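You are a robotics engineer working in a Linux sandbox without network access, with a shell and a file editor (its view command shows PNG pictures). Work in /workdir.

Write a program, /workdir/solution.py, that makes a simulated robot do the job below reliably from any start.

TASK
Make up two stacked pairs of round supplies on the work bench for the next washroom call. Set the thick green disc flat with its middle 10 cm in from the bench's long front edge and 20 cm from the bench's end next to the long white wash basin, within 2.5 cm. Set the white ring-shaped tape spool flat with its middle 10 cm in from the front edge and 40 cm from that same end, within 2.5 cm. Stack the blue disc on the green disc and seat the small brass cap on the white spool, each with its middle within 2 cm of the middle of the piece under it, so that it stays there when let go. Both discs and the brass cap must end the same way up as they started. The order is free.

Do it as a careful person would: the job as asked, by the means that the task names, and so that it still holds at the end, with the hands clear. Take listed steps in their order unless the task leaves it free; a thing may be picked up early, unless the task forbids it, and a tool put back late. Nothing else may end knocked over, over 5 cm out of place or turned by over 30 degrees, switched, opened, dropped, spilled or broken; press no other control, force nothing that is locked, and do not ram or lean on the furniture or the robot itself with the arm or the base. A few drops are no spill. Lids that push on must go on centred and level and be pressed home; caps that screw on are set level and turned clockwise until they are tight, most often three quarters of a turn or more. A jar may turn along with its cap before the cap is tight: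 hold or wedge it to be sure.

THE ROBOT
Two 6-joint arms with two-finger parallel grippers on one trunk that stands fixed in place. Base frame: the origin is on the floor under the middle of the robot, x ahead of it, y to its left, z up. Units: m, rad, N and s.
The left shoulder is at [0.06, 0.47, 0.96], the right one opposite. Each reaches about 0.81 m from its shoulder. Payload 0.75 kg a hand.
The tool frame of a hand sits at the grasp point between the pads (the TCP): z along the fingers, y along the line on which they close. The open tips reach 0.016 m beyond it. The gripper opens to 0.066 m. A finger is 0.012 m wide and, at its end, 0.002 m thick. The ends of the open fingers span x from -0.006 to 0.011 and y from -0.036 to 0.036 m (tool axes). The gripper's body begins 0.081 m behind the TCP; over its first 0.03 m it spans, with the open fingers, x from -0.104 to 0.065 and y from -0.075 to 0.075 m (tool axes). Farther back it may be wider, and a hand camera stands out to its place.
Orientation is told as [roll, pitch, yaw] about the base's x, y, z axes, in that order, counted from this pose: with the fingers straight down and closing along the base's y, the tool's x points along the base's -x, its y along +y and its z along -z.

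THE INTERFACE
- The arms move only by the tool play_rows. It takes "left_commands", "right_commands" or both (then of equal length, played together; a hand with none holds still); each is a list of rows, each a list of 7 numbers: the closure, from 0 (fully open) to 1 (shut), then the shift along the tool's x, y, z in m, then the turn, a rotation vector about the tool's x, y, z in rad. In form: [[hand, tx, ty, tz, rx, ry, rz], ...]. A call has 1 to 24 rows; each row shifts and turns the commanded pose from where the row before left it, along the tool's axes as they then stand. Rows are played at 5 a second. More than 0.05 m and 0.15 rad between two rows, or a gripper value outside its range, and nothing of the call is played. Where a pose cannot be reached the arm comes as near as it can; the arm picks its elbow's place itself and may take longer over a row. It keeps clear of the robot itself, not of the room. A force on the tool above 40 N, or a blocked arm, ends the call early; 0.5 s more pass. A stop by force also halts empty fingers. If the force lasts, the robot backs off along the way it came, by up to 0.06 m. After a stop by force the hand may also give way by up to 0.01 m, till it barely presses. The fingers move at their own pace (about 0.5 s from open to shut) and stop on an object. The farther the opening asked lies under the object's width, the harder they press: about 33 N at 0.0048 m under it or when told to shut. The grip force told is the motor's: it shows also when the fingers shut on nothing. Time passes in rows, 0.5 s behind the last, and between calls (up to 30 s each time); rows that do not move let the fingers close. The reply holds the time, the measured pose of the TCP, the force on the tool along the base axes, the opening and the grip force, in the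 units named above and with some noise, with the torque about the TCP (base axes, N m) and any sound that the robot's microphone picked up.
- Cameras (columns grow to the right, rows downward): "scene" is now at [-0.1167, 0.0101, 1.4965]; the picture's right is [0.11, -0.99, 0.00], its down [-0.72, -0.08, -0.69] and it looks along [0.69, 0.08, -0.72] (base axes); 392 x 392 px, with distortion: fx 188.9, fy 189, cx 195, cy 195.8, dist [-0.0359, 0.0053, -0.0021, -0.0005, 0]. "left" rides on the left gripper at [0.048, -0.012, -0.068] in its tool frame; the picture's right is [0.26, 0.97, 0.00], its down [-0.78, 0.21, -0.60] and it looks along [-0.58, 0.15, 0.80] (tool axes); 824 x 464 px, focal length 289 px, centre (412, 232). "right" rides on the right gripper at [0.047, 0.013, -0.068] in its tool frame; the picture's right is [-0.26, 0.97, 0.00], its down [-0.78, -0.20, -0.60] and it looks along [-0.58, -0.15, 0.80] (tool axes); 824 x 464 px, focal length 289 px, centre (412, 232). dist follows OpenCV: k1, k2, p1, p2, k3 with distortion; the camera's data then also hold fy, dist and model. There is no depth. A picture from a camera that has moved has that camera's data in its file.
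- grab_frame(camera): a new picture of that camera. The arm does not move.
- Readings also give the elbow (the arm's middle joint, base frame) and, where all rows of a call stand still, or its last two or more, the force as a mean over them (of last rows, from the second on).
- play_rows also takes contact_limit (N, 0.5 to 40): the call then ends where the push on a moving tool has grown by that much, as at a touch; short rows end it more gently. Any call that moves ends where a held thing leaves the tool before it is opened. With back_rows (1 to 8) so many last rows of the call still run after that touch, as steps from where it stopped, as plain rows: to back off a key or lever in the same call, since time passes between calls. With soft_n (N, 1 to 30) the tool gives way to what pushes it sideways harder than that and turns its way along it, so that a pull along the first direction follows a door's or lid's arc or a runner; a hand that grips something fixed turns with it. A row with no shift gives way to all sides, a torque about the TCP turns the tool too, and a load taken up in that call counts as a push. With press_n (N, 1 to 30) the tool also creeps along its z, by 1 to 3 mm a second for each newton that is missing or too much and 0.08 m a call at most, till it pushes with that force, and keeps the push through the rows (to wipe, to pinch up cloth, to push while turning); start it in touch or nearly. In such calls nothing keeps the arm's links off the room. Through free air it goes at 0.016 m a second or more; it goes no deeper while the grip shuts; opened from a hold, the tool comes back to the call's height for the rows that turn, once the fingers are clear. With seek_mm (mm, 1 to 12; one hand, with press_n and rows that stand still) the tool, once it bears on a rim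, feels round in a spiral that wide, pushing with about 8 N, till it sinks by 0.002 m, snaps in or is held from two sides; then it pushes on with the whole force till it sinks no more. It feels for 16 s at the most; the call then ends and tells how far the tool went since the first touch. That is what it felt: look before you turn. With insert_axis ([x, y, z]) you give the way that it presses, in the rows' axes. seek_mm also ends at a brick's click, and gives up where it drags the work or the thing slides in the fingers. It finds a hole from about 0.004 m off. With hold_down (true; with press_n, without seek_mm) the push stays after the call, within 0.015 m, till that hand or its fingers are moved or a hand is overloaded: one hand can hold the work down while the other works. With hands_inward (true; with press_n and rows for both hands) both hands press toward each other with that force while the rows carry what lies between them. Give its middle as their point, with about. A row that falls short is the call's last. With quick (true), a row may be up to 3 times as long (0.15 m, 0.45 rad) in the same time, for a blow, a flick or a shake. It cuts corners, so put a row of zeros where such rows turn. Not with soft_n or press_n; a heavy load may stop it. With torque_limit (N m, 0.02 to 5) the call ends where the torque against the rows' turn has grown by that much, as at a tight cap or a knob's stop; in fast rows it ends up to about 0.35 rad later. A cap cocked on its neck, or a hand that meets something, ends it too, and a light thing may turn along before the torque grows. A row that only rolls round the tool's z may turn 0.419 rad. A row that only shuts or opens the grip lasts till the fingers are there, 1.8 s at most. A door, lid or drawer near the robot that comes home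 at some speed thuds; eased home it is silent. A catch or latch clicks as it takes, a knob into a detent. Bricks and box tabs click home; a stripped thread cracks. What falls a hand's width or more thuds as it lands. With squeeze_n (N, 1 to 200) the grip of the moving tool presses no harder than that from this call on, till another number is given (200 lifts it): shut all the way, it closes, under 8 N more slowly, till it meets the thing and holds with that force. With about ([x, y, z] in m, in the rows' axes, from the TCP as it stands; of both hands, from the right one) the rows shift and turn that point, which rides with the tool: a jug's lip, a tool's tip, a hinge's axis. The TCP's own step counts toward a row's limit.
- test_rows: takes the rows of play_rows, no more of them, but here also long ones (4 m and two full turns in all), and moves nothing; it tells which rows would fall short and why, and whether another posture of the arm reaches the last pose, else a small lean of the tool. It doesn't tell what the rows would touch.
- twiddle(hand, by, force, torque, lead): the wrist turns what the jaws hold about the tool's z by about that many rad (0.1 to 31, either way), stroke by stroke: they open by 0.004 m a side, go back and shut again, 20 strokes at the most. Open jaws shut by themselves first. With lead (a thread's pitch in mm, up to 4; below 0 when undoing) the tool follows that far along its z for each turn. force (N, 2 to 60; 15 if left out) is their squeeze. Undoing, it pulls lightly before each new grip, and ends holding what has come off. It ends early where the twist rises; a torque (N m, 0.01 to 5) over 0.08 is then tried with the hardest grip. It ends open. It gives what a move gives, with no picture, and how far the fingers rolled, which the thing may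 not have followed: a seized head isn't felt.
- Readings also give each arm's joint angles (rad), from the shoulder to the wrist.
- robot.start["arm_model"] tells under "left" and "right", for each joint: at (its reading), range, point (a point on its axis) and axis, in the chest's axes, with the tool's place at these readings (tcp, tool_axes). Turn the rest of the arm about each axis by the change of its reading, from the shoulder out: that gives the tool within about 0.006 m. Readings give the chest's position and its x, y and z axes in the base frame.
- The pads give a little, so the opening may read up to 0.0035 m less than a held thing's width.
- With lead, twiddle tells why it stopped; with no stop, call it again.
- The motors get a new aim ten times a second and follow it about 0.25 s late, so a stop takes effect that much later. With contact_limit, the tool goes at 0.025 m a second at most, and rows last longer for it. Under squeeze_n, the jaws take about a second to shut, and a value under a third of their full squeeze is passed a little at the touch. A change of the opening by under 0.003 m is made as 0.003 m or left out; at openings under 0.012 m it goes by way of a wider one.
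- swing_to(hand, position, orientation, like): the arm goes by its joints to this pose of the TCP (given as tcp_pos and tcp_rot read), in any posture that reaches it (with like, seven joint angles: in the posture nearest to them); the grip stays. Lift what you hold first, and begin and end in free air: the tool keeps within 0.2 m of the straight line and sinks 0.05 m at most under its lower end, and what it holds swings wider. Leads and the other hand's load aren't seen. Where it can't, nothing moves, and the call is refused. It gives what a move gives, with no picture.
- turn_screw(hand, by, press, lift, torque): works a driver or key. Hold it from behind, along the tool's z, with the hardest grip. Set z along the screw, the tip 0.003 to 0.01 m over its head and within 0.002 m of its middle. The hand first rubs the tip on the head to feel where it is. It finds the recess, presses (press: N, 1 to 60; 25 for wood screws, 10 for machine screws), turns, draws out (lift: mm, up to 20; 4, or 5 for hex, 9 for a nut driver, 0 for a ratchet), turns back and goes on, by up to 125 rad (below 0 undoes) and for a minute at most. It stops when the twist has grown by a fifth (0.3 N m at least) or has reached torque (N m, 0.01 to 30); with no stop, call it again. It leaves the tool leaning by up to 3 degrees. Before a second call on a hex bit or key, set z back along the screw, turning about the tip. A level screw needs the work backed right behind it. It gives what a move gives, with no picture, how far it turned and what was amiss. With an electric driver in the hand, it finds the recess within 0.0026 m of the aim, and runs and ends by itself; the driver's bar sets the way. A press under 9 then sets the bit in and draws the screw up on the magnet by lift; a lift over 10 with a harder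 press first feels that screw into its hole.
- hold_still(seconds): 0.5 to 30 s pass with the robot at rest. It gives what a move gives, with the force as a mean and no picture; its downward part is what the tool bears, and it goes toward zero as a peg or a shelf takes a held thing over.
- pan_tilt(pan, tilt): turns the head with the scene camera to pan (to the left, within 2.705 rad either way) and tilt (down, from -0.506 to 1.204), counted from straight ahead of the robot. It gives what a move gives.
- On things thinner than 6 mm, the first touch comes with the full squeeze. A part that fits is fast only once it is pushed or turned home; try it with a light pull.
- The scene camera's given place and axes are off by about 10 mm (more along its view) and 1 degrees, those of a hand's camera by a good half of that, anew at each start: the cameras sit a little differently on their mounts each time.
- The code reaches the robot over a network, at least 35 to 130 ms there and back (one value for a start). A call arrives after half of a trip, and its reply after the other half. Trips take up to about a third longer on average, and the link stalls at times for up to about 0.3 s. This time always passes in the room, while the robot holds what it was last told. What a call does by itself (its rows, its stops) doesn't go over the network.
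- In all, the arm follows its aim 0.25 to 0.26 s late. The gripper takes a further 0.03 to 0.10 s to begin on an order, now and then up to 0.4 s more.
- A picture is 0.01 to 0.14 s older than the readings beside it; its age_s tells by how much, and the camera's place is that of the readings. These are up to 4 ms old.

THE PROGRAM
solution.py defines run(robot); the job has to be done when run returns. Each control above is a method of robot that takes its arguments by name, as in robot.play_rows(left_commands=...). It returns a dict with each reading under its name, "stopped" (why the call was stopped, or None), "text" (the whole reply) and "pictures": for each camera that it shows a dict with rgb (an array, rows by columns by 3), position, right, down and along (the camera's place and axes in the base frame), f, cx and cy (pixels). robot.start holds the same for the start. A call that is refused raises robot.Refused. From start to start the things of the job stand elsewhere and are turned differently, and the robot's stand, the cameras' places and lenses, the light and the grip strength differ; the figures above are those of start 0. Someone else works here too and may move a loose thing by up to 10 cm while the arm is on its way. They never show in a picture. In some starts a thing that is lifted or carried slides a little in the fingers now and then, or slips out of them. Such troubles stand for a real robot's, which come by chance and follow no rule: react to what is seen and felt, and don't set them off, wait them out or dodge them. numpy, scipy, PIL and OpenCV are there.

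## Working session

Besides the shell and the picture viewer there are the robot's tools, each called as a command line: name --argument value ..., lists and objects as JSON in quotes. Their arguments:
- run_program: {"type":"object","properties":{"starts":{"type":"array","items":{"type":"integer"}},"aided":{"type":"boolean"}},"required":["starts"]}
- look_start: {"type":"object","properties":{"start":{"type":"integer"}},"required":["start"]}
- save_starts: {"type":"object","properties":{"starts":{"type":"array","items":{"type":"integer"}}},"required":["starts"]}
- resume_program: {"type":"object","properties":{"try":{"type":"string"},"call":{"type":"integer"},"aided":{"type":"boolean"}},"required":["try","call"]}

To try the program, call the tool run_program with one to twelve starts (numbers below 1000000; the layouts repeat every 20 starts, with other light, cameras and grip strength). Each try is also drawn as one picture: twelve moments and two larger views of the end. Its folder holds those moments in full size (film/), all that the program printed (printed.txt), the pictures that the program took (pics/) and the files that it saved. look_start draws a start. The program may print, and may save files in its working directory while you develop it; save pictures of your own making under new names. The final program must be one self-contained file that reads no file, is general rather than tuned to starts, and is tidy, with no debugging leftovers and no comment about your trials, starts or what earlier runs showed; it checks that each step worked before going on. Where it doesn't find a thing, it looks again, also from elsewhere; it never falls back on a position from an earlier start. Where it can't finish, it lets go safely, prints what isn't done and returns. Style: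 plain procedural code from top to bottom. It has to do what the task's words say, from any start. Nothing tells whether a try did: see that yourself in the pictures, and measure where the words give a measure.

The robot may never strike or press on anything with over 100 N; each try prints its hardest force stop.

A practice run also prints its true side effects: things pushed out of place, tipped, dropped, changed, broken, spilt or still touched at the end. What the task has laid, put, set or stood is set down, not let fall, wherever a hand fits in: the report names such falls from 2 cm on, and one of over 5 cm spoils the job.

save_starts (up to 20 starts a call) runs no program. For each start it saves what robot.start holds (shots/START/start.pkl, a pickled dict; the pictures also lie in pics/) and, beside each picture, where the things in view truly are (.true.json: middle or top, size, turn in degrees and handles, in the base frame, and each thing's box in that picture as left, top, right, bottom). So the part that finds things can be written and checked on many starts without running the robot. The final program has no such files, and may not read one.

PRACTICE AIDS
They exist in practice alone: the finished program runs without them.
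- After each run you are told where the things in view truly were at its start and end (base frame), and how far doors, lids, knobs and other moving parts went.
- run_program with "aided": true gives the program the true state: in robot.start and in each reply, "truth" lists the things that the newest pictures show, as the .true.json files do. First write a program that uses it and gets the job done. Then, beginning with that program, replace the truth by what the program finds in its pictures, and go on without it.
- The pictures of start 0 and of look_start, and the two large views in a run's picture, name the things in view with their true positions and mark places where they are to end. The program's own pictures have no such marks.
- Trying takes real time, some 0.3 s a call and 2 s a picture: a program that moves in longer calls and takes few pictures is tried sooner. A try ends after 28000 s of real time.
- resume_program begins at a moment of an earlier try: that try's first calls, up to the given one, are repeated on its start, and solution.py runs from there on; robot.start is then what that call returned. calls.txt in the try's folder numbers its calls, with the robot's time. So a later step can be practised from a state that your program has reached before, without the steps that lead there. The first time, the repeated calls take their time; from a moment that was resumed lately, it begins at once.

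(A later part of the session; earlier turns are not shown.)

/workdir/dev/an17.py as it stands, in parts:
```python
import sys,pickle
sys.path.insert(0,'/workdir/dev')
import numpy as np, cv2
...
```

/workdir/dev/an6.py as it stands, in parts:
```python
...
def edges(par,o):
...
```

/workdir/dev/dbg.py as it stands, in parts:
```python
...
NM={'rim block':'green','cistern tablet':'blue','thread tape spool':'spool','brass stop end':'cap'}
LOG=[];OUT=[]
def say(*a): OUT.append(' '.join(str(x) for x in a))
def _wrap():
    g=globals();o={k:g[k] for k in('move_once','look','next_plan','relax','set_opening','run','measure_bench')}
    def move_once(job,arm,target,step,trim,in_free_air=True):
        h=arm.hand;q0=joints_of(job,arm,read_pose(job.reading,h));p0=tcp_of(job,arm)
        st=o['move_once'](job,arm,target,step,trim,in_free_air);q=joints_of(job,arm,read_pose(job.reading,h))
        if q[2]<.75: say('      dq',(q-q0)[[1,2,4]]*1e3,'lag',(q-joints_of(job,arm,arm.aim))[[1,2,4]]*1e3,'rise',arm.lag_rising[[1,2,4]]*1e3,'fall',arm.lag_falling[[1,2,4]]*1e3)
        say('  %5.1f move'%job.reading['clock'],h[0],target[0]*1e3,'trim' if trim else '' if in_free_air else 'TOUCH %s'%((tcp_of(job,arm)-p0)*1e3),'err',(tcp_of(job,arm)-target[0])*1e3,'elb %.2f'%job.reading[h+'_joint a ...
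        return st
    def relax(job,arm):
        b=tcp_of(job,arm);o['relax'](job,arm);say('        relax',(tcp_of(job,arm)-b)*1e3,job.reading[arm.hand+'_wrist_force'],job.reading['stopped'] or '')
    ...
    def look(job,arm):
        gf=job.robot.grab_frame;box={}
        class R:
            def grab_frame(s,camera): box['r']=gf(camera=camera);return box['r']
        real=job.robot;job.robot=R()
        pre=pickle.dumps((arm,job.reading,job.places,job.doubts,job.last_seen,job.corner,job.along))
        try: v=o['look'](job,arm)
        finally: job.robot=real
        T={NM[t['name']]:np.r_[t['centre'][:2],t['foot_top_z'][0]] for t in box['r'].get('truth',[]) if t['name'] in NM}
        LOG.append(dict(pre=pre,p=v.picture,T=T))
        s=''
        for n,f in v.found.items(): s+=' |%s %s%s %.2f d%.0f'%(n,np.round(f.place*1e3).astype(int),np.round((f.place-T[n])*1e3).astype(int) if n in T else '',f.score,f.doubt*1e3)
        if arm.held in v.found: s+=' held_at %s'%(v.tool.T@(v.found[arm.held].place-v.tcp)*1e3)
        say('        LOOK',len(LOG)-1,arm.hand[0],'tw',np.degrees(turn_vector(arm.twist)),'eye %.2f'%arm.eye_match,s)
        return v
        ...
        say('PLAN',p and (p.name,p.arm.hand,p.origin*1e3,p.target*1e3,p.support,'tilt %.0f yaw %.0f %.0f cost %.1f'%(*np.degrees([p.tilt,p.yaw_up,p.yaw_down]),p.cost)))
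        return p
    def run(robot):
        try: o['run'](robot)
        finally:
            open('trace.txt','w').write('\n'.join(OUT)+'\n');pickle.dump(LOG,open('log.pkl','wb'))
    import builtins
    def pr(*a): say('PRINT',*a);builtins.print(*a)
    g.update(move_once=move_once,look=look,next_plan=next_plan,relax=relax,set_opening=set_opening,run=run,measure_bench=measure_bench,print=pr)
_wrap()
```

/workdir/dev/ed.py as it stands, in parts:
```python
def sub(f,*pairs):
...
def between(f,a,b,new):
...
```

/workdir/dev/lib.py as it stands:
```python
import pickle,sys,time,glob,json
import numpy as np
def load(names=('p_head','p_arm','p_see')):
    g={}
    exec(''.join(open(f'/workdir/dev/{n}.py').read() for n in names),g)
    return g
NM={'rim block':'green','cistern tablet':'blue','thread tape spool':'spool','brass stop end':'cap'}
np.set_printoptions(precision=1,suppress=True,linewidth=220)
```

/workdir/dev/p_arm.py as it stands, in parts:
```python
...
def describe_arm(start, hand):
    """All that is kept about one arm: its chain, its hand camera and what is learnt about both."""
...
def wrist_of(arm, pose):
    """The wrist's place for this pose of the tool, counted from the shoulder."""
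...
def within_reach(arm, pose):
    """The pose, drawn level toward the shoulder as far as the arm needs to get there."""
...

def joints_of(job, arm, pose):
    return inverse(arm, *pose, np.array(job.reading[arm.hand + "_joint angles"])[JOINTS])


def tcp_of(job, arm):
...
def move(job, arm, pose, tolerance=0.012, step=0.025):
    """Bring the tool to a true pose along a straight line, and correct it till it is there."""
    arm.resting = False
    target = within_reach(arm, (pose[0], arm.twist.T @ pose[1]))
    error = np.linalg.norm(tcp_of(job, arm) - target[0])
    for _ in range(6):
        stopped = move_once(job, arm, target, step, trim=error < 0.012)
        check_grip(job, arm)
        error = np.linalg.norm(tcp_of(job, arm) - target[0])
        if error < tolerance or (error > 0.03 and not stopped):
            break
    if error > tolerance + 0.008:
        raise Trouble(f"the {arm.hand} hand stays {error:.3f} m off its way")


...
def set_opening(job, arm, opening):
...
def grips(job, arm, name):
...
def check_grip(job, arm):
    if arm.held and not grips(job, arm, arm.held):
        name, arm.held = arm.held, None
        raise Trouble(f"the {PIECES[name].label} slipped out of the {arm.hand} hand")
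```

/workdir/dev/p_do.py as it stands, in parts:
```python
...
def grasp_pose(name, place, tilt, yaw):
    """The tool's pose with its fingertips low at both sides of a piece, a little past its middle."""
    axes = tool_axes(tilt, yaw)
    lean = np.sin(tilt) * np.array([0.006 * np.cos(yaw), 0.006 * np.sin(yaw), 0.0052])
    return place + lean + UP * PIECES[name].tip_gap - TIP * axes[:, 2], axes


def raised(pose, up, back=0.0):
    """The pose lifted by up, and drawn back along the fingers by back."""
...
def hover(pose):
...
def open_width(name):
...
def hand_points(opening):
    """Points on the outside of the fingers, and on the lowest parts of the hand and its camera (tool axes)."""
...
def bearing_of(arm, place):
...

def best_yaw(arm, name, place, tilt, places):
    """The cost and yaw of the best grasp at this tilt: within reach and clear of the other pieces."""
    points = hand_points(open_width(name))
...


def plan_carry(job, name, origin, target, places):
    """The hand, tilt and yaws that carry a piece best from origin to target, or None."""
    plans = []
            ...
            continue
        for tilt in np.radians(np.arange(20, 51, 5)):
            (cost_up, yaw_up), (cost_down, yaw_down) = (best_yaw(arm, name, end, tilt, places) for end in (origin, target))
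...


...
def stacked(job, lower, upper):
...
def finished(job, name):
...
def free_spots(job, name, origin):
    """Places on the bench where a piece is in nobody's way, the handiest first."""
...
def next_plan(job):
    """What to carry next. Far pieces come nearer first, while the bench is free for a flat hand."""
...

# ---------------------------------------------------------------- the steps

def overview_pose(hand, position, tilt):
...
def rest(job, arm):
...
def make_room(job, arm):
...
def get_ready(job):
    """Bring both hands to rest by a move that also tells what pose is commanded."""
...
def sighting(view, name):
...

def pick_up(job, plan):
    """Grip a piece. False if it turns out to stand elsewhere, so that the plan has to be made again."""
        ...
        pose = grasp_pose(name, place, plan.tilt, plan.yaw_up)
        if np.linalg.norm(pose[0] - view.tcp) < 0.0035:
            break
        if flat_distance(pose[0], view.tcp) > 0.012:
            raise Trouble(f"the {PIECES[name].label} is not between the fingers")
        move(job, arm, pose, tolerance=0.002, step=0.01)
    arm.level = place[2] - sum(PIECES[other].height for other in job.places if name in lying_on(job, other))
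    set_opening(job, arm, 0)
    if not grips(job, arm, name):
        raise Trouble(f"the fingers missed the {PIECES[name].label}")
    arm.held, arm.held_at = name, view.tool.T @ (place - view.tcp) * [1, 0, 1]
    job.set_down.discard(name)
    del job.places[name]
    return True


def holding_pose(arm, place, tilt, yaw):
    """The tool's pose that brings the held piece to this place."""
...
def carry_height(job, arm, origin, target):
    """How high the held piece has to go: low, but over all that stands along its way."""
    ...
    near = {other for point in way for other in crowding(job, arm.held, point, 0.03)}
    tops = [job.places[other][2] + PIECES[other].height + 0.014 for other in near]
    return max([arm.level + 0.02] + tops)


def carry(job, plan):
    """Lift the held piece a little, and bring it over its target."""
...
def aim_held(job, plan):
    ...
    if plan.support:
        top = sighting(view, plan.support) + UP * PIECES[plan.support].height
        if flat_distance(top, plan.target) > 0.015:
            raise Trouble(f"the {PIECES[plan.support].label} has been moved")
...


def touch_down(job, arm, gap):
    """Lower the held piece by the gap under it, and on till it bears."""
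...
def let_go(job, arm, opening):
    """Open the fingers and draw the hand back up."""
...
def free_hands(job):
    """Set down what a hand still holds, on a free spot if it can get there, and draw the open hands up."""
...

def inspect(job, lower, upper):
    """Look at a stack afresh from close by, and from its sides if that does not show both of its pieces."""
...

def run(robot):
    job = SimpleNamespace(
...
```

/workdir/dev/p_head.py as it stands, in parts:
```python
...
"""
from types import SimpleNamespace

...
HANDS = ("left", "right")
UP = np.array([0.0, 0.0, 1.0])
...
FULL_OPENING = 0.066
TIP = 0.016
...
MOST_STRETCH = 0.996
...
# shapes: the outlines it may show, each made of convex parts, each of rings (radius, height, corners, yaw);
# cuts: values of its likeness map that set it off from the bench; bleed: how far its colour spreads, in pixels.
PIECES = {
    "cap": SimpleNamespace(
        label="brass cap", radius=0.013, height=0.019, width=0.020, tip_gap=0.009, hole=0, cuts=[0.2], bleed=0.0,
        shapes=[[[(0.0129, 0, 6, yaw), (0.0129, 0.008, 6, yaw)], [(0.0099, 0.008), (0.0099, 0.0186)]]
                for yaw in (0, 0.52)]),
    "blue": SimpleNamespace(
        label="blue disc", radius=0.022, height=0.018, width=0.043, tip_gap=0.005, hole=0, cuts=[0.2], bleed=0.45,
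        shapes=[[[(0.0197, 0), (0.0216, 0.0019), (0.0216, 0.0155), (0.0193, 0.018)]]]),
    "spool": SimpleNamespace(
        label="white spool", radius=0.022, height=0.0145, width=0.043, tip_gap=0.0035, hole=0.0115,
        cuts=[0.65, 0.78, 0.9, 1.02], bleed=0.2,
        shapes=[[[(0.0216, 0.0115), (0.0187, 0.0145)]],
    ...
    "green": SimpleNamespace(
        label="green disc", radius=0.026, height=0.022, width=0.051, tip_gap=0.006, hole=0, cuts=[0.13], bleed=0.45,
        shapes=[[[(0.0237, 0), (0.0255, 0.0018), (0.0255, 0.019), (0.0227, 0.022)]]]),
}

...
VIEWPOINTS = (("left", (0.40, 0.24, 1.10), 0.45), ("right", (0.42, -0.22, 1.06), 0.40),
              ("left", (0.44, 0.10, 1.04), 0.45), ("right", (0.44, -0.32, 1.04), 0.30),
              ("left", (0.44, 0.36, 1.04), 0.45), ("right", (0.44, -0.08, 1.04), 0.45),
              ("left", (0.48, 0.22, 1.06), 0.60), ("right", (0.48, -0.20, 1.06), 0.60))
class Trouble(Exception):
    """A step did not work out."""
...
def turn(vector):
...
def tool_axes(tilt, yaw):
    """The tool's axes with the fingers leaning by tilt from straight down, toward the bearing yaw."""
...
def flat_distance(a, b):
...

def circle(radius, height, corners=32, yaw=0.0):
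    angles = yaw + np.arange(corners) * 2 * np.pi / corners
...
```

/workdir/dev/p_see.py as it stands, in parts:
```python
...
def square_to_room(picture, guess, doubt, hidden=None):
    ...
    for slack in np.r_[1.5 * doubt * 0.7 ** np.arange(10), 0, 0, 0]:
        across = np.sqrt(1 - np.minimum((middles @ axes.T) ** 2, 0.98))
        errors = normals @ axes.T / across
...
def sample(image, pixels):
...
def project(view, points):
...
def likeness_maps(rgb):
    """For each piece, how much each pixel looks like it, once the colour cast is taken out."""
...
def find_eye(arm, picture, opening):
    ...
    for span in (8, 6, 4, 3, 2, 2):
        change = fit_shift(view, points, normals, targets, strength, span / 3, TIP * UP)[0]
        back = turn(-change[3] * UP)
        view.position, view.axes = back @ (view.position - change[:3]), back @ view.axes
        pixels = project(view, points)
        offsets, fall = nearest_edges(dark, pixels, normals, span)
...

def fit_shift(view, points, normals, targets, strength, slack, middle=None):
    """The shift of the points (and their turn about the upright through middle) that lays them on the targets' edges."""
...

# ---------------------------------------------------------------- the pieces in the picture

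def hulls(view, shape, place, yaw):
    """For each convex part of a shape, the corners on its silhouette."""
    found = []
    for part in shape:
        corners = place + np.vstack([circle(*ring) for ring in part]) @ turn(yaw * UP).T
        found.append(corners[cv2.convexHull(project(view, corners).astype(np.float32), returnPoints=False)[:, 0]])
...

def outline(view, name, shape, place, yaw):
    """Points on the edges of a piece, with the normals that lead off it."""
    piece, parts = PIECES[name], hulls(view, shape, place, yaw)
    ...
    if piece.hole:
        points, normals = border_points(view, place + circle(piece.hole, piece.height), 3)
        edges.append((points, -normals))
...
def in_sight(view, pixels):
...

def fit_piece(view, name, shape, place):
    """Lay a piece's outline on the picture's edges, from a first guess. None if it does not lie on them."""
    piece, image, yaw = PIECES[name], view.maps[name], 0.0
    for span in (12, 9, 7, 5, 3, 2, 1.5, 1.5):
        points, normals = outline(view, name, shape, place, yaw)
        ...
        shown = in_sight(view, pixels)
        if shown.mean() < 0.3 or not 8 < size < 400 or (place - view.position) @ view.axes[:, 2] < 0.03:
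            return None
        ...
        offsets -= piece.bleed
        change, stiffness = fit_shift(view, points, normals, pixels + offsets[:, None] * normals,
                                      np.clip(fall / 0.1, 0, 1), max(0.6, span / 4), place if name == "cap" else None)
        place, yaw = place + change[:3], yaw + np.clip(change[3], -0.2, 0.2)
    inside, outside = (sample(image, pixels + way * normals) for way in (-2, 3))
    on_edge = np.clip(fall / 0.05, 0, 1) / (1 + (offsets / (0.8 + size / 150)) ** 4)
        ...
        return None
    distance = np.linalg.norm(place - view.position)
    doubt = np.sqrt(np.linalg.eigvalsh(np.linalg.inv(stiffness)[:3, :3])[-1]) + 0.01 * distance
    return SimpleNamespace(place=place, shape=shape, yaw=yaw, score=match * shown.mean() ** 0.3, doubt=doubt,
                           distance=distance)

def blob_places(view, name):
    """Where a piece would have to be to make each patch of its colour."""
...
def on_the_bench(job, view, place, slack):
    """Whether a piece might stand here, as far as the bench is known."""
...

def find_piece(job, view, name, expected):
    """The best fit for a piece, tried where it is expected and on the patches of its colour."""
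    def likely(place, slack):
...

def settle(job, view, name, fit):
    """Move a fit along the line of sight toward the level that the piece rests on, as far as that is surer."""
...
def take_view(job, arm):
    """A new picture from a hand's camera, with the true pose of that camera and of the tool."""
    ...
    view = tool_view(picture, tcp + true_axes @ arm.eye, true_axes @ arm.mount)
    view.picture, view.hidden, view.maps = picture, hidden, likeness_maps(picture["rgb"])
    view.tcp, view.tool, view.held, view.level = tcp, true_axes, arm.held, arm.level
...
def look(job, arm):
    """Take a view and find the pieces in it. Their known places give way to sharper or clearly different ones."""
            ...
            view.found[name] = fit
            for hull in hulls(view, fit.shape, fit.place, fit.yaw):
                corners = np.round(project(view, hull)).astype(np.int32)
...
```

```bash
cd /workdir; mkdir -p dev/bak1; cp dev/p_*.py dev/dbg.py dev/bak1/; cat dev/ed.py; cat > /tmp/e1.py <<'E'
import sys; sys.path.insert(0,'/workdir/dev')
from ed import *
f='/workdir/dev/p_see.py'
sub(f,
('''        change = fit_shift(view, points, normals, targets, strength, span / 3, TIP * UP)[0]
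        back = turn(-change[3] * UP)
        view.position, view.axes = back @ (view.position - change[:3]), back @ view.axes
''','''        shift, spin, _ = fit_shift(view, points, normals, targets, strength, span / 3, TIP * UP, UP[None])
        view.position, view.axes = turn(-spin) @ (view.position - shift), turn(-spin) @ view.axes
'''),
('def hulls(view, shape, place, yaw):','def hulls(view, shape, place, axes):'),
('@ turn(yaw * UP).T','@ axes.T'),
('def outline(view, name, shape, place, yaw):','def outline(view, name, shape, place, axes):'),
('hulls(view, shape, place, yaw)\n','hulls(view, shape, place, axes)\n'),
('place + circle(piece.hole, piece.height), 3)','place + circle(piece.hole, piece.height) @ axes.T, 3)'),
('''def fit_piece(view, name, shape, place):
    """Lay a piece's outline on the picture's edges, from a first guess. None if it does not lie on them."""
    piece, image, yaw = PIECES[name], view.maps[name], 0.0
''','''def fit_piece(view, name, shape, place, lean=None):
    """Lay a piece's outline on the picture's edges, upright or from a guessed lean. None if it does not lie on them."""
    piece, image = PIECES[name], view.maps[name]
    axes, spins = (np.eye(3), UP[None]) if lean is None else (turn(lean), np.eye(3))
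'''),
('outline(view, name, shape, place, yaw)\n','outline(view, name, shape, place, axes)\n'),
('''        change, stiffness = fit_shift(view, points, normals, pixels + offsets[:, None] * normals,
                                      np.clip(fall / 0.1, 0, 1), max(0.6, span / 4), place if name == "cap" else None)
        place, yaw = place + change[:3], yaw + np.clip(change[3], -0.2, 0.2)
''','''        middle = place + axes[:, 2] * piece.height / 2
        shift, spin, stiffness = fit_shift(view, points, normals, pixels + offsets[:, None] * normals,
                                           np.clip(fall / 0.1, 0, 1), max(0.6, span / 4), middle, spins)
        axes = turn(np.clip(spin, -0.2, 0.2)) @ axes
        place = middle + shift - axes[:, 2] * piece.height / 2
'''),
('''    return SimpleNamespace(place=place, shape=shape, yaw=yaw, score=match * shown.mean() ** 0.3, doubt=doubt,
                           distance=distance)''','''    return SimpleNamespace(place=place, middle=middle + shift, axes=axes, shape=shape, doubt=doubt, distance=distance,
                           score=match * shown.mean() ** 0.3)'''),
('hulls(view, fit.shape, fit.place, fit.yaw)','hulls(view, fit.shape, fit.place, fit.axes)'),
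('''    view.picture, view.hidden, view.maps = picture, hidden, likeness_maps(picture["rgb"])''',
 '''    view.picture, view.maps, view.fingers, view.hidden = picture, likeness_maps(picture["rgb"]), hidden, hidden.copy()'''),
)
between(f,'def fit_shift(','\n\n# ---------------------------------------------------------------- the pieces in the picture','''def fit_shift(view, points, normals, targets, strength, slack, middle, spins):
    """The shift, and the turn about the spins through middle, that lay the points on the targets' edges."""
    ways = [*np.eye(3), *(np.cross(spin, points - middle) for spin in spins)]
    change = np.zeros(len(ways))
    for _ in range(4):
        moved = points + sum(amount * way for amount, way in zip(change, ways))
        pixels = project(view, moved)
        slopes = np.stack([np.sum((project(view, moved + 1e-5 * way) - pixels) * normals, axis=1) / 1e-5
                           for way in ways], axis=1)
        errors = np.sum((targets - pixels) * normals, axis=1)
        weights = strength / (1 + (errors / (slack if change.any() else 4 * slack)) ** 2)
        stiffness = (slopes.T * weights) @ slopes + np.diag([1e3] * 3 + [3] * len(spins))
        change += np.linalg.solve(stiffness, slopes.T @ (weights * errors))
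    return change[:3], change[3:] @ spins, stiffness
''')
E
python3 /tmp/e1.py; sed -i 's/f\.yaw/f.axes/' dev/show.py dev/an17.py; grep -n "LOOK" runs/011_start15/trace.txt | sed -n '26,50p' | cut -c1-200; grep -n "LOOK" runs/011_start13/trace.txt | sed -n '62,72p' | cut -c1-200
```

```text
def sub(f,*pairs):
    s=open(f).read()
    for a,b in pairs:
        assert s.count(a)==1,(a,s.count(a))
        s=s.replace(a,b)
    open(f,'w').write(s)
def between(f,a,b,new):
    s=open(f).read();i=s.index(a);j=s.index(b,i) if b else len(s)
    open(f,'w').write(s[:i]+new+s[j:])
117:        LOOK 25 l tw [-2.5  1.3  0.3] eye 0.99  |blue [ 606 -110  883][8 0 1] 0.98 d12 |spool [610  90 862][7 0 2] 0.98 d9 |green [ 608 -111  859][ 9 -2 -1] 0.84 d12
120:        LOOK 26 r tw [-2.1 -3.4  4.1] eye 1.00  |blue [ 598 -116  885][ 0 -6  3] 0.99 d8 |green [ 602 -114  861][ 3 -5  1] 0.82 d9
123:        LOOK 27 l tw [-2.4  1.8  0.3] eye 0.99  |blue [ 604 -110  885][6 0 3] 0.87 d10 |spool [610  88 863][ 7 -2  3] 1.00 d8 |green [ 608 -113  861][ 9 -4  1] 0.80 d10
126:        LOOK 28 r tw [-2.6 -2.2  4.1] eye 1.00 
129:        LOOK 29 l tw [-2.8  2.   0.9] eye 0.99  |blue [ 597 -108  880][-1  2 -2] 0.90 d14 |spool [600  91 859][-3  1 -1] 0.93 d10 |green [ 598 -111  856][-1 -2 -4] 0.83 d14
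132:        LOOK 30 r tw [-1.9 -3.4  4. ] eye 1.00  |cap [596 119 860][ 6 -7  7] 0.77 d10 |blue [ 599 -117  886][ 1 -7  4] 0.98 d7 |green [ 603 -116  861][ 4 -7  1] 0.82 d8
137:        LOOK 31 l tw [-2.3  0.5  1.6] eye 0.99  |spool [602  85 859][-1 -5 -1] 0.94 d4
142:        LOOK 32 l tw [-2.6  1.3  0.2] eye 0.99  |blue [ 605 -111  884][ 7 -1  2] 0.99 d12 |spool [610  89 862][ 7 -1  2] 0.99 d9 |green [ 608 -112  860][ 9 -3  0] 0.83 d12
145:        LOOK 33 r tw [-2.2 -3.4  4.1] eye 1.00  |blue [ 598 -117  885][ 0 -7  3] 0.94 d8 |green [ 602 -115  861][ 3 -6  1] 0.78 d9
148:        LOOK 34 l tw [-2.3  2.   0.4] eye 0.99  |blue [ 604 -110  885][6 0 3] 0.87 d10 |spool [609  88 862][ 6 -2  2] 0.99 d8 |green [ 607 -112  861][ 8 -3  1] 0.80 d10
151:        LOOK 35 r tw [-2.7 -2.4  4.2] eye 1.00 
154:        LOOK 36 l tw [-2.7 -0.   0.9] eye 0.99  |blue [ 604 -112  883][ 6 -2  1] 0.92 d14 |spool [608  90 862][5 0 2] 0.94 d10 |green [ 608 -117  858][ 9 -8 -2] 0.85 d14
157:        LOOK 37 r tw [-1.9 -3.5  4. ] eye 1.00  |cap [597 119 859][ 7 -7  6] 0.89 d10 |blue [ 599 -117  886][ 1 -7  4] 0.98 d7 |green [ 603 -116  861][ 4 -7  1] 0.82 d8
162:        LOOK 38 l tw [-2.4  0.6  1.6] eye 0.99  |spool [602  85 859][-1 -5 -1] 0.94 d4
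167:        LOOK 39 l tw [-2.5  1.4  0.3] eye 0.99  |blue [ 605 -110  883][7 0 1] 0.99 d12 |spool [610  90 861][7 0 1] 0.96 d10 |green [ 608 -112  860][ 9 -3  0] 0.84 d12
170:        LOOK 40 r tw [-2.2 -3.3  4.1] eye 1.00  |cap [594 121 861][ 4 -5  8] 0.67 d13 |blue [ 598 -117  885][ 0 -7  3] 0.94 d8 |green [ 602 -115  861][ 3 -6  1] 0.78 d9
175:        LOOK 41 l tw [-2.3  0.5  1.7] eye 0.99  |spool [602  85 859][-1 -5 -1] 0.93 d5
180:        LOOK 42 l tw [-2.5  1.3  0.4] eye 0.99  |blue [ 607 -110  883][9 0 1] 0.99 d12 |spool [611  90 862][8 0 2] 0.98 d9 |green [ 609 -111  860][10 -2  0] 0.82 d12
183:        LOOK 43 r tw [-2.3 -3.4  4.1] eye 1.00  |blue [ 599 -117  885][ 1 -7  3] 0.92 d8 |green [ 602 -115  861][ 3 -6  1] 0.78 d9
186:        LOOK 44 l tw [-2.3  2.   0.3] eye 0.99  |blue [ 604 -110  885][6 0 3] 0.86 d10 |spool [609  88 863][ 6 -2  3] 0.99 d8 |green [ 607 -112  861][ 8 -3  1] 0.80 d10
189:        LOOK 45 r tw [-2.7 -2.3  4.1] eye 1.00  |cap [589 116 862][ -1 -10   9] 0.61 d14
194:        LOOK 46 l tw [-2.4  0.7  1.5] eye 0.99  |blue [ 599 -117  881][ 1 -7 -1] 0.83 d10 |spool [603  85 860][ 0 -5  0] 0.95 d4 |green [ 601 -119  858][  2 -10  -2] 0.86 d9
199:        LOOK 47 l tw [-2.5  1.4  0.3] eye 0.99  |blue [ 605 -110  883][7 0 1] 0.99 d12 |spool [610  90 861][7 0 1] 1.00 d9 |green [ 608 -112  859][ 9 -3 -1] 0.83 d12
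202:        LOOK 48 r tw [-2.3 -3.3  4.1] eye 1.00  |blue [ 598 -118  885][ 0 -8  3] 0.93 d8 |spool [604  80 862][  1 -10   2] 0.76 d12 |green [ 602 -116  861][ 3 -7  1] 0.78 d9
205:        LOOK 49 l tw [-2.3  1.8  0.4] eye 0.99  |blue [ 604 -109  885][6 1 3] 0.86 d10 |spool [610  89 863][ 7 -1  3] 1.00 d8 |green [ 608 -112  861][ 9 -3  1] 0.80 d10
245:        LOOK 61 l tw [ 2.  -1.6  0.9] eye 1.00  |blue [602 -54 887][-4  3  5] 0.96 d11 |spool [601 144 864][-2  0  4] 0.74 d9 |green [604 -58 862][-1 -1  2] 0.78 d11
248:        LOOK 62 r tw [ 4.1  2.4 -4.4] eye 0.99 
251:        LOOK 63 l tw [ 1.6 -2.1  0.7] eye 1.00  |spool [601 145 864][-2  1  4] 0.72 d7 |green [604 -55 863][-1  2  3] 0.71 d10
254:        LOOK 64 r tw [ 4.2  1.5 -4.6] eye 0.99 
257:        LOOK 65 l tw [ 2.4 -0.6  0.2] eye 1.00  |blue [608 -57 886][2 0 4] 0.77 d14 |green [608 -58 864][ 3 -1  4] 0.79 d14
260:        LOOK 66 r tw [ 3.6  2.3 -4.3] eye 0.99  |blue [605 -51 889][-1  6  7] 0.99 d7 |green [608 -51 864][3 6 4] 0.83 d8
263:        LOOK 67 l tw [ 1.8 -1.4  0.3] eye 1.00  |blue [605 -52 886][-1  5  4] 0.98 d9 |spool [603 146 864][0 2 4] 0.77 d7 |green [607 -56 862][2 1 2] 0.81 d9
266:        LOOK 68 r tw [ 4.6  2.3 -4.1] eye 0.99  |cap [609 157 876][ 3 10 13] 0.79 d11 |blue [606 -52 889][0 5 7] 0.98 d7 |spool [605 150 865][2 6 5] 0.78 d11 |green [608 -51 865][3 6 5] 0.86 d8
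269:        LOOK 69 r tw [ 4.4  2.9 -3.9] eye 0.99  |blue [605 -49 886][-1  8  4] 0.99 d4 |green [605 -49 864][0 8 4] 0.74 d5
272:        LOOK 70 l tw [ 2.  -0.9 -0.1] eye 1.00  |blue [609 -54 886][3 3 4] 0.85 d8 |spool [606 146 865][3 2 5] 0.76 d4 |green [610 -59 862][ 5 -2  2] 0.82 d8
274:        LOOK 71 l tw [ 1.7 -1.6  0.1] eye 1.00  |blue [605 -50 885][-1  7  3] 0.82 d7 |spool [603 147 863][0 3 3] 0.77 d4
```

```bash
cd /workdir; cat > /tmp/e2.py <<'E'
import sys; sys.path.insert(0,'/workdir/dev')
from ed import *
f='/workdir/dev/p_head.py'
sub(f,
('''# cuts: values of its likeness map that set it off from the bench; bleed: how far its colour spreads, in pixels.''',
 '''# cuts: values of its likeness map that set it off from the bench; bleed: how far its colour spreads, in pixels;
# leans: by how much it may be tipped after a fall.'''),
('''hole=0, cuts=[0.2], bleed=0.0,
''','''hole=0, cuts=[0.2], bleed=0.0,
        leans=[0.8, 1.6, 2.4, 3.0],
'''),
('''hole=0, cuts=[0.2], bleed=0.45,
''','''hole=0, cuts=[0.2], bleed=0.45,
        leans=[0.6],
'''),
('''cuts=[0.65, 0.78, 0.9, 1.02], bleed=0.2,''','''cuts=[0.65, 0.78, 0.9, 1.02], bleed=0.2, leans=[0.6],'''),
('''hole=0, cuts=[0.13], bleed=0.45,
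''','''hole=0, cuts=[0.13], bleed=0.45,
        leans=[0.6],
'''),
('''def circle(radius''','''def heading(yaw):
    return np.array([np.cos(yaw), np.sin(yaw), 0.0])


def circle(radius'''),
)
f='/workdir/dev/p_see.py'
sub(f,
('''    axes, spins = (np.eye(3), UP[None]) if lean is None else (turn(lean), np.eye(3))
    for span in (12, 9, 7, 5, 3, 2, 1.5, 1.5):
        points, normals = outline(view, name, shape, place, axes)
''','''    axes, spins = (np.eye(3), UP[None]) if lean is None else (turn(lean), np.eye(3))
    middle = place + UP * piece.height / 2
    for span in (12, 9, 7, 5, 3, 2, 1.5, 1.5):
        points, normals = outline(view, name, shape, middle - axes[:, 2] * piece.height / 2, axes)
'''),
('(place - view.position) @ view.axes[:, 2] < 0.03','(middle - view.position) @ view.axes[:, 2] < 0.03'),
('''        middle = place + axes[:, 2] * piece.height / 2
        shift''','''        shift'''),
('''        axes = turn(np.clip(spin, -0.2, 0.2)) @ axes
        place = middle + shift - axes[:, 2] * piece.height / 2
''','''        middle, axes = middle + shift, turn(np.clip(spin, -0.2, 0.2)) @ axes
'''),
('''    distance = np.linalg.norm(place - view.position)
    doubt''','''    place = middle - axes[:, 2] * piece.height / 2
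    distance = np.linalg.norm(place - view.position)
    doubt'''),
('middle=middle + shift,','middle=middle,'),
)
between(f,'def find_piece(','def settle(','''def likely(job, view, name, place, slack):
    return np.linalg.norm(place - view.tcp) < 0.04 if name == view.held else on_the_bench(job, view, place, slack)


def first_guesses(job, view, name, expected):
    """Where to try a piece's outline: where it is expected and on the patches of its colour."""
    guesses = []
    for guess in [*expected, *blob_places(view, name)]:
        distance = np.linalg.norm(guess - view.position)
        fresh = all(np.linalg.norm(guess - old) > 0.03 * distance for old in guesses)
        if fresh and likely(job, view, name, guess, 0.01 + 0.15 * distance):
            guesses.append(guess)
    return guesses


def find_piece(job, view, name, expected):
    """The best fit for an upright piece, or None."""
    fits = [fit_piece(view, name, shape, guess)
            for guess in first_guesses(job, view, name, expected) for shape in PIECES[name].shapes]
    fits = [fit for fit in fits if fit and likely(job, view, name, fit.place, 0.008 + 2 * fit.doubt)
            and (fit.score > 0.75 or any(np.linalg.norm(fit.place - place) < 0.02 for place in expected))]
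    return max(fits, key=lambda fit: fit.score, default=None)


def find_tipped(job, views, name):
    """The middle and axis of a piece at any lean, as several views agree on them, or None."""
    leans = [np.zeros(3)] + [lean * heading(yaw) for lean in PIECES[name].leans for yaw in np.arange(8) * np.pi / 4]
    found = []
    for view in views:
        view.hidden = view.fingers
        fits = [fit_piece(view, name, shape, guess, lean) for guess in first_guesses(job, view, name, [job.last_seen[name]])
                for shape in PIECES[name].shapes for lean in leans]
        found.append(sorted(filter(None, fits), key=lambda fit: -fit.score))
    groups = []
    for fit in sum(found, []):
        alike = [[other for other in fits if other.axes[:, 2] @ fit.axes[:, 2] > 0.94
                  and np.linalg.norm(other.middle - fit.middle) < 0.012] for fits in found]
        groups.append([fits[0] for fits in alike if fits])
    best = max(groups, key=lambda group: sum(fit.score for fit in group), default=[])
    if len(best) < 2:
        return None
    axis = sum(fit.axes[:, 2] for fit in best)
    return np.mean([fit.middle for fit in best], axis=0), axis / np.linalg.norm(axis)


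def shows_colour(view, name, place):
    """Whether what can be seen of a piece's top at this place has its colour."""
    piece = PIECES[name]
    pixels = project(view, place + circle(0.75 * piece.radius, piece.height))
    pixels = pixels[in_sight(view, pixels)]
    return len(pixels) > 0 and np.median(sample(view.maps[name], pixels)) > piece.cuts[0]


''')
E
python3 /tmp/e2.py; grep -n "def look" -A14 dev/p_see.py
```

```text
347:def look(job, arm):
348-    """Take a view and find the pieces in it. Their known places give way to sharper or clearly different ones."""
349-    view = take_view(job, arm)
350-    view.found = {}
351-    for name in sorted(PIECES, key=lambda name: name != arm.held):
352-        expected = [job.last_seen[name]] if name in job.last_seen else []
353-        fit = find_piece(job, view, name, [view.tcp + view.tool @ arm.held_at] if name == arm.held else expected)
354-        if fit:
355-            view.found[name] = fit
356-            for hull in hulls(view, fit.shape, fit.place, fit.axes):
357-                corners = np.round(project(view, hull)).astype(np.int32)
358-                cv2.fillPoly(view.hidden, [corners], 1)
359-                cv2.polylines(view.hidden, [corners], True, 1, 7)
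360-    standing = {name: fit for name, fit in view.found.items() if name != arm.held}
361-    if arm.level is None:
```

```bash
cd /workdir; cat > /tmp/e3.py <<'E'
import sys; sys.path.insert(0,'/workdir/dev')
from ed import *
f='/workdir/dev/p_arm.py'
sub(f,
('''def joints_of(''','''def as_read(arm, pose):
    """What the readings tell when the tool truly has this pose."""
    return pose[0], arm.twist.T @ pose[1]


def joints_of('''),
('within_reach(arm, (pose[0], arm.twist.T @ pose[1]))','within_reach(arm, as_read(arm, pose))'),
('''        name, arm.held = arm.held, None
''','''        name, arm.held = arm.held, None
        job.last_seen[name] = np.r_[tcp_of(job, arm)[:2], arm.level]
'''),
)
f='/workdir/dev/p_do.py'
sub(f,
('''    lean = np.sin(tilt) * np.array([0.006 * np.cos(yaw), 0.006 * np.sin(yaw), 0.0052])
    return place + lean + UP * PIECES[name].tip_gap - TIP * axes[:, 2], axes
''','''    lean = np.sin(tilt) * (0.006 * heading(yaw) + 0.0052 * UP)
    return place + lean + UP * PIECES[name].tip_gap - TIP * axes[:, 2], axes


def pinch_pose(middle, tilt, yaw):
    """The tool's pose with its fingertips just past the middle of a tipped piece."""
    axes = tool_axes(tilt, yaw)
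    return middle - (TIP - 0.004) * axes[:, 2], axes
'''),
('np.arange(20, 51, 5)','np.arange(20, 61, 5)'),
('''        if np.linalg.norm(pose[0] - view.tcp) < 0.0035:
            break
        if flat_distance(pose[0], view.tcp) > 0.012:
''','''        nearest = within_reach(arm, as_read(arm, pose))[0]
        if np.linalg.norm(nearest - view.tcp) < 0.0035:
            break
        if flat_distance(nearest, view.tcp) > 0.012:
'''),
('''    set_opening(job, arm, 0)
    if not grips(job, arm, name):
        raise Trouble(f"the fingers missed the {PIECES[name].label}")
    arm.held, arm.held_at = name, view.tool.T @ (place - view.tcp) * [1, 0, 1]
    job.set_down.discard(name)
    del job.places[name]
    return True
''','''    grip(job, arm, name, view.tool.T @ (place - view.tcp))
    return True
'''),
('''def pick_up(job, plan):''','''def grip(job, arm, name, held_at):
    set_opening(job, arm, 0)
    if not grips(job, arm, name):
        raise Trouble(f"the fingers missed the {PIECES[name].label}")
    arm.held, arm.held_at = name, held_at * [1, 0, 1]
    job.set_down.discard(name)
    del job.places[name]


def pick_up(job, plan):'''),
('PIECES[other].height + 0.014 for','PIECES[other].height + 0.012 for'),
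('''        top = sighting(view, plan.support) + UP * PIECES[plan.support].height
''','''        if not shows_colour(view, plan.support, job.places[plan.support]):
            sighting(view, plan.support)
        top = job.places[plan.support] + UP * PIECES[plan.support].height
'''),
)
between(f,'def best_yaw(','def plan_carry(','''def grasp_cost(arm, name, pose, places):
    """How awkward a grasp is, by the arm's stretch, the wrist's swerve and the room left to the other pieces."""
    swerve = np.arccos(np.clip(pose[1][:, 1] @ heading(bearing_of(arm, pose[0]) + np.pi / 2), -1, 1))
    stretch = max(np.linalg.norm(wrist_of(arm, as_read(arm, each))) for each in (pose, hover(pose))) / arm.reach
    short = max(0, stretch - MOST_STRETCH) * arm.reach
    if swerve > 1.7 or short > 0.55 * PIECES[name].radius:
        return np.inf
    hand = pose[0] + hand_points(open_width(name)) @ pose[1].T
    gap = min((np.maximum(np.hypot(*(hand - spot)[:, :2].T) - PIECES[other].radius,
                          hand[:, 2] - spot[2] - PIECES[other].height).min() for other, spot in places.items()), default=1)
    if gap < 0.002:
        return np.inf
    return ((max(0, stretch - 0.92) / 0.03) ** 2 + (short / 0.002) ** 2 + (max(0, 0.014 - gap) / 0.004) ** 2
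            + (swerve / 0.7) ** 2)


def neighbours(name, place, places):
    """The places of the other pieces, but for the one that this piece rests on."""
    return {other: spot for other, spot in places.items() if other != name and flat_distance(spot, place) > 0.02}


def best_yaw(arm, name, place, tilt, places):
    """The cost and yaw of the best grasp of an upright piece at this tilt."""
    return min((grasp_cost(arm, name, grasp_pose(name, place, tilt, yaw), neighbours(name, place, places)), yaw)
               for yaw in bearing_of(arm, place) + np.radians(np.arange(-90, 91, 15)))


''')
sub(f,('''# ---------------------------------------------------------------- the steps
''','''def plan_righting(job, arm, name, middle, axis):
    """The grasp and the release that leave a tipped piece upright, or else lying handy for that; or None."""
    piece, tilts = PIECES[name], np.radians(np.arange(-15, 56, 10))
    others = neighbours(name, middle, job.places)
    grasps = [(grasp_cost(arm, name, pose, others) + 4 * (quarter % 2), pose) for quarter in range(4) for tilt in tilts
              for pose in [pinch_pose(middle, tilt, np.arctan2(axis[1], axis[0]) + quarter * np.pi / 2)]]
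    releases = [(grasp_cost(arm, name, pose, others) + 10 * flat_distance(spot, middle), pose, spot)
                for spot in free_spots(job, name, middle)[::3] for tilt in tilts for swerve in np.linspace(-1, 1, 5)
                for pose in [pinch_pose(np.r_[spot[:2], arm.level + piece.height / 2], tilt, bearing_of(arm, spot) + swerve)]]
    plans = []
    for (cost_up, grasp), (cost_down, release, spot) in product(grasps, releases):
        if cost_up + cost_down < np.inf:
            turned = release[1] @ grasp[1].T @ axis
            lean = np.arccos(min(turned[2], 1))
            handy = 15 + 100 * max(0, flat_distance(spot, arm.shoulder) - 0.5) - 5 * turned @ heading(bearing_of(arm, spot))
            depth = piece.radius * np.sin(lean) + piece.height / 2 * (abs(turned[2]) - 1)
            plans.append(SimpleNamespace(cost=cost_up + cost_down + ((lean / 0.3) ** 2 if lean < 0.62 else 10 + handy),
                                         grasp=grasp, release=raised(release, depth), spot=spot))
    return min(plans, key=lambda plan: plan.cost, default=None)


# ---------------------------------------------------------------- the steps
'''))
between(f,'def inspect(',None,'''def examine(job, arm, name):
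    """Look at a piece from three sides. Its middle and axis if it has tipped, else None."""
    place = job.last_seen[name]
    job.places.pop(name, None)
    make_room(job, arm)
    views = []
    for tilt, swerve in ((0.7, 0.6), (0.4, 0), (0.7, -0.6)):
        move(job, arm, hover(grasp_pose(name, place, tilt, bearing_of(arm, place) + swerve)))
        views.append(look(job, arm))
    if all(name in view.found and view.found[name].score > 0.8 for view in views):
        return None
    found = find_tipped(job, views, name)
    if found is None:
        return None
    middle, axis = found
    job.places[name] = job.last_seen[name] = middle - UP * PIECES[name].height / 2
    job.doubts[name] = 0.004
    return found if axis[2] < 0.96 else None


def nearest_arm(job, place):
    return min(job.arms.values(), key=lambda arm: flat_distance(place, arm.shoulder))


def turn_over(job, arm, name, middle, plan):
    """Pinch a tipped piece, turn it with the hand and set it down on a free spot."""
    move(job, arm, hover(plan.grasp))
    set_opening(job, arm, open_width(name))
    take_view(job, arm)
    move(job, arm, raised(plan.grasp, 0.012, 0.018), tolerance=0.003, step=0.01)
    move(job, arm, plan.grasp, tolerance=0.002, step=0.01)
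    grip(job, arm, name, plan.grasp[1].T @ (job.places[name] - plan.grasp[0]))
    height = carry_height(job, arm, middle, plan.spot) + PIECES[name].radius
    move(job, arm, raised(plan.grasp, max(0.01, height - middle[2])), tolerance=0.005, step=0.01)
    move(job, arm, raised(plan.release, height - arm.level - PIECES[name].radius), tolerance=0.005, step=0.015)
    move(job, arm, raised(plan.release, 0.006), tolerance=0.003, step=0.01)
    touch_down(job, arm, 0.006)
    job.last_seen[name] = np.r_[plan.spot[:2], arm.level]
    let_go(job, arm, open_width(name))


def set_upright(job, name):
    """See whether a piece has tipped, and turn it back if so, in as many goes as it takes."""
    job.handled = name
    for _ in range(5):
        arm = nearest_arm(job, job.last_seen[name])
        tipped = examine(job, arm, name)
        if tipped is None:
            return
        print(f"Note: the {PIECES[name].label} has tipped.")
        plan = plan_righting(job, arm, name, *tipped)
        if plan is None:
            break
        turn_over(job, arm, name, tipped[0], plan)
    raise Trouble(f"the {PIECES[name].label} is not upright")


def carry_all(job):
    """Carry piece after piece as long as there is a plan. Tells how many plans were taken up."""
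    for count in range(20):
        plan = next_plan(job)
        if plan is None:
            break
        job.handled = plan.name
        if pick_up(job, plan):
            carry(job, plan)
            put_down(job, plan)
            job.asides[plan.name] += not plan.final
    return count


def inspect(job, lower, upper):
    """Look at a stack afresh from close by."""
    del job.places[lower]
    job.handled = upper
    if examine(job, nearest_arm(job, job.last_seen[upper]), upper) or not stacked(job, lower, upper):
        raise Trouble(f"the {PIECES[upper].label} is not to be seen on the {PIECES[lower].label}")


def left_over(job):
    return [piece.label for name, piece in PIECES.items() if not (job.goals and finished(job, name))]


def work(job):
    """Do the job, and start again from a survey when a step fails, till all is in place or nothing more can be done."""
    for _ in range(12):
        try:
            free_hands(job)
            survey(job)
            for name in PIECES:
                if name in job.last_seen and (name == job.handled or name not in job.places):
                    set_upright(job, name)
            carried = carry_all(job)
            if left_over(job) and not carried:
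                return
            if not left_over(job):
                for lower, upper, _ in STACKS:
                    inspect(job, lower, upper)
            if not left_over(job):
                return
        except (Trouble, job.robot.Refused) as trouble:
            print(f"Note: {trouble}.")


def run(robot):
    job = SimpleNamespace(
        robot=robot, reading=robot.start, arms={hand: describe_arm(robot.start, hand) for hand in HANDS},
        places={}, doubts={}, last_seen={}, front_points=[], end_points=[], corner=None, along=None, goals={},
        asides=dict.fromkeys(PIECES, 0), set_down=set(), handled=None)
    try:
        get_ready(job)
        work(job)
        free_hands(job)
        for arm in job.arms.values():
            rest(job, arm)
    except (Trouble, robot.Refused) as trouble:
        print(f"Stopped: {trouble}.")
    print(f"Not in place: {', '.join(left_over(job))}." if left_over(job) else "Both stacks are in place.")
''')
sub('/workdir/dev/p_head.py',('from types import','from itertools import product\nfrom types import'))
f='/workdir/dev/dbg.py'
sub(f,
("'run','measure_bench')}","'run','measure_bench','find_tipped','plan_righting')}"),
("""        LOG.append(dict(pre=pre,p=v.picture,T=T))
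        s=''
""","""        TT={NM[t['name']]:t for t in box['r'].get('truth',[]) if t['name'] in NM}
        LOG.append(dict(pre=pre,p=v.picture,T=T,TT=TT))
        s=''.join(' TILT %s %s %s'%(n,t['tilt'],t['centre']) for n,t in TT.items() if t['tilt']>3)
"""),
("    def run(robot):","""    def find_tipped(job,views,name):
        import time;t=time.process_time();r=o['find_tipped'](job,views,name)
        say('TIPPED?',name,r and (r[0]*1e3,'lean %.0f az %.0f'%(np.degrees(np.arccos(r[1][2])),np.degrees(np.arctan2(r[1][1],r[1][0])))),'%.1fs'%(time.process_time()-t),'truth',[(l['TT'][name]['centre'],l['TT'][name]['tilt'],l['TT'][name]['yaw']) for l in LOG[-3:] if name in l['TT']][-1:])
        return r
    def plan_righting(job,arm,name,middle,axis):
        p=o['plan_righting'](job,arm,name,middle,axis)
        ty=lambda a:'tilt %.0f yaw %.0f'%(np.degrees(np.arctan2(-a[2,0],-a[2,2])),np.degrees(np.arctan2(-a[0,1],a[1,1])))
        say('RIGHTING',p and (arm.hand,'up',ty(p.grasp[1]),'down',ty(p.release[1]),p.spot*1e3,'cost %.1f'%p.cost,'lean after %.0f'%np.degrees(np.arccos((p.release[1]@p.grasp[1].T@axis)[2]))))
        return p
    def run(robot):"""),
("measure_bench=measure_bench,","measure_bench=measure_bench,find_tipped=find_tipped,plan_righting=plan_righting,"),
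)
E
python3 /tmp/e3.py; dev/build.sh; cat > dev/hook_drop.py <<'E'

# ---- test hook: let the upper piece fall near its support a few times
_put_down=put_down;_rng=np.random.default_rng(SEED);_drops={'cap':NCAP,'blue':NBLUE}
STACKS=STACKS if NBLUE and NCAP else STACKS[1:] if NCAP else STACKS[:1]
def left_over(job): return [n for s in STACKS for n in s[:2] if not (job.goals and finished(job,n))]
_destination=destination
def put_down(job,plan):
    if plan.support and _drops[plan.name]>0:
        _drops[plan.name]-=1;arm=plan.arm
        if _drops[plan.name]==NCAP-1: _rng.uniform(size=int(job.reading['clock']*10)%50)
        r=_rng.uniform(*((0.018,0.028) if _rng.uniform()<.7 else (0.002,0.006))) if plan.name=='cap' else _rng.uniform(.026,.036)
        off=r*heading(_rng.uniform(0,6.28))
        move(job,arm,holding_pose(arm,plan.target+off+UP*(0.013 if r>.01 else .02),plan.tilt,plan.yaw_down),tolerance=0.003,step=0.01)
        print('DROP',plan.name,off*1e3)
        set_opening(job,arm,FULL_OPENING);check_grip(job,arm)
    _put_down(job,plan)
def survey(job,_survey=survey):
    global VIEWPOINTS
    if job.corner is not None: VIEWPOINTS=VIEWPOINTS[:2]
    _survey(job)
E
cat > dev/build_hook.sh <<'E'
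#!/bin/bash
cd /workdir
(cat dev/p_head.py dev/p_arm.py dev/p_see.py dev/p_do.py; echo "SEED,NCAP,NBLUE=$1,$2,$3"; cat dev/hook_drop.py dev/dbg.py) > solution.py
python3 -c "import solution" && wc -l solution.py; rm -rf __pycache__
E
chmod +x dev/build_hook.sh; dev/build_hook.sh 1 4 0
```

```text
1303 solution.py
1324 solution.py
```

run_program --starts '[15,2]' --aided true

```text
start 15: the program ran to its end; ended at 143 s after 76 calls; force stops 0; side effects: none; picture: runs/014_start15/film.png
truly, at the start (base frame, m): rim block middle [0.558, -0.205, 0.871], turned 71.0 degrees; thread tape spool middle [0.551, 0.333, 0.867], turned -134.0 degrees; cistern tablet middle [0.57, 0.02, 0.869], turned 166.0 degrees; brass stop end middle [0.545, 0.166, 0.869], turned 8.0 degrees
truly, at the end (base frame, m): rim block middle [0.558, -0.205, 0.871], turned 71.0 degrees; thread tape spool middle [0.607, 0.088, 0.867], turned -165.0 degrees; cistern tablet middle [0.601, -0.067, 0.869], turned 164.0 degrees; brass stop end middle [0.607, 0.088, 0.884], turned 5.0 degrees
truly, parts that move: floor cleaner trigger turns from 0 (shut) to 20 (open) degrees: -0 at the start, -0 to -0 on the way, -0 at the end; kitchen scale tare button slides from 0 (shut) to 2 (open) mm: -0 at the start, -0 to -0 on the way, -0 at the end; scrubber on-off key slides from 0 (shut) to 4 (open) mm: -0 at the start, -0 to -0 on the way, -0 at the end; glass cleaner trigger turns from 0 (shut) to 20 (open) degrees: -0 at the start, -0 to -0 on the way, -0 at the end
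DROP cap [ 2.4 -0.8  0. ]
Note: the brass cap slipped out of the left hand.
Both stacks are in place.

start 2: the program ran to its end; ended at 158 s after 85 calls; force stops 0; side effects: none; picture: runs/014_start2/film.png
truly, at the start (base frame, m): rim block middle [0.653, -0.339, 0.871], turned -1.0 degrees; thread tape spool middle [0.581, 0.205, 0.867], turned 88.0 degrees; cistern tablet middle [0.53, -0.207, 0.869], turned 130.0 degrees; brass stop end middle [0.552, 0.092, 0.869], turned 133.0 degrees
truly, at the end (base frame, m): rim block middle [0.653, -0.339, 0.871], turned -1.0 degrees; thread tape spool middle [0.604, 0.037, 0.867], turned 75.0 degrees; cistern tablet middle [0.53, -0.207, 0.869], turned 130.0 degrees; brass stop end middle [0.602, 0.039, 0.884], turned 134.0 degrees
truly, parts that move: floor cleaner trigger turns from 0 (shut) to 20 (open) degrees: -0 at the start, -0 to -0 on the way, -0 at the end; kitchen scale tare button slides from 0 (shut) to 2 (open) mm: -0 at the start, -0 to -0 on the way, -0 at the end; glass cleaner trigger turns from 0 (shut) to 20 (open) degrees: -0 at the start, -0 to -0 on the way, -0 at the end
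DROP cap [-2.1 -0.4  0. ]
Note: the brass cap slipped out of the left hand.
Both stacks are in place.
```

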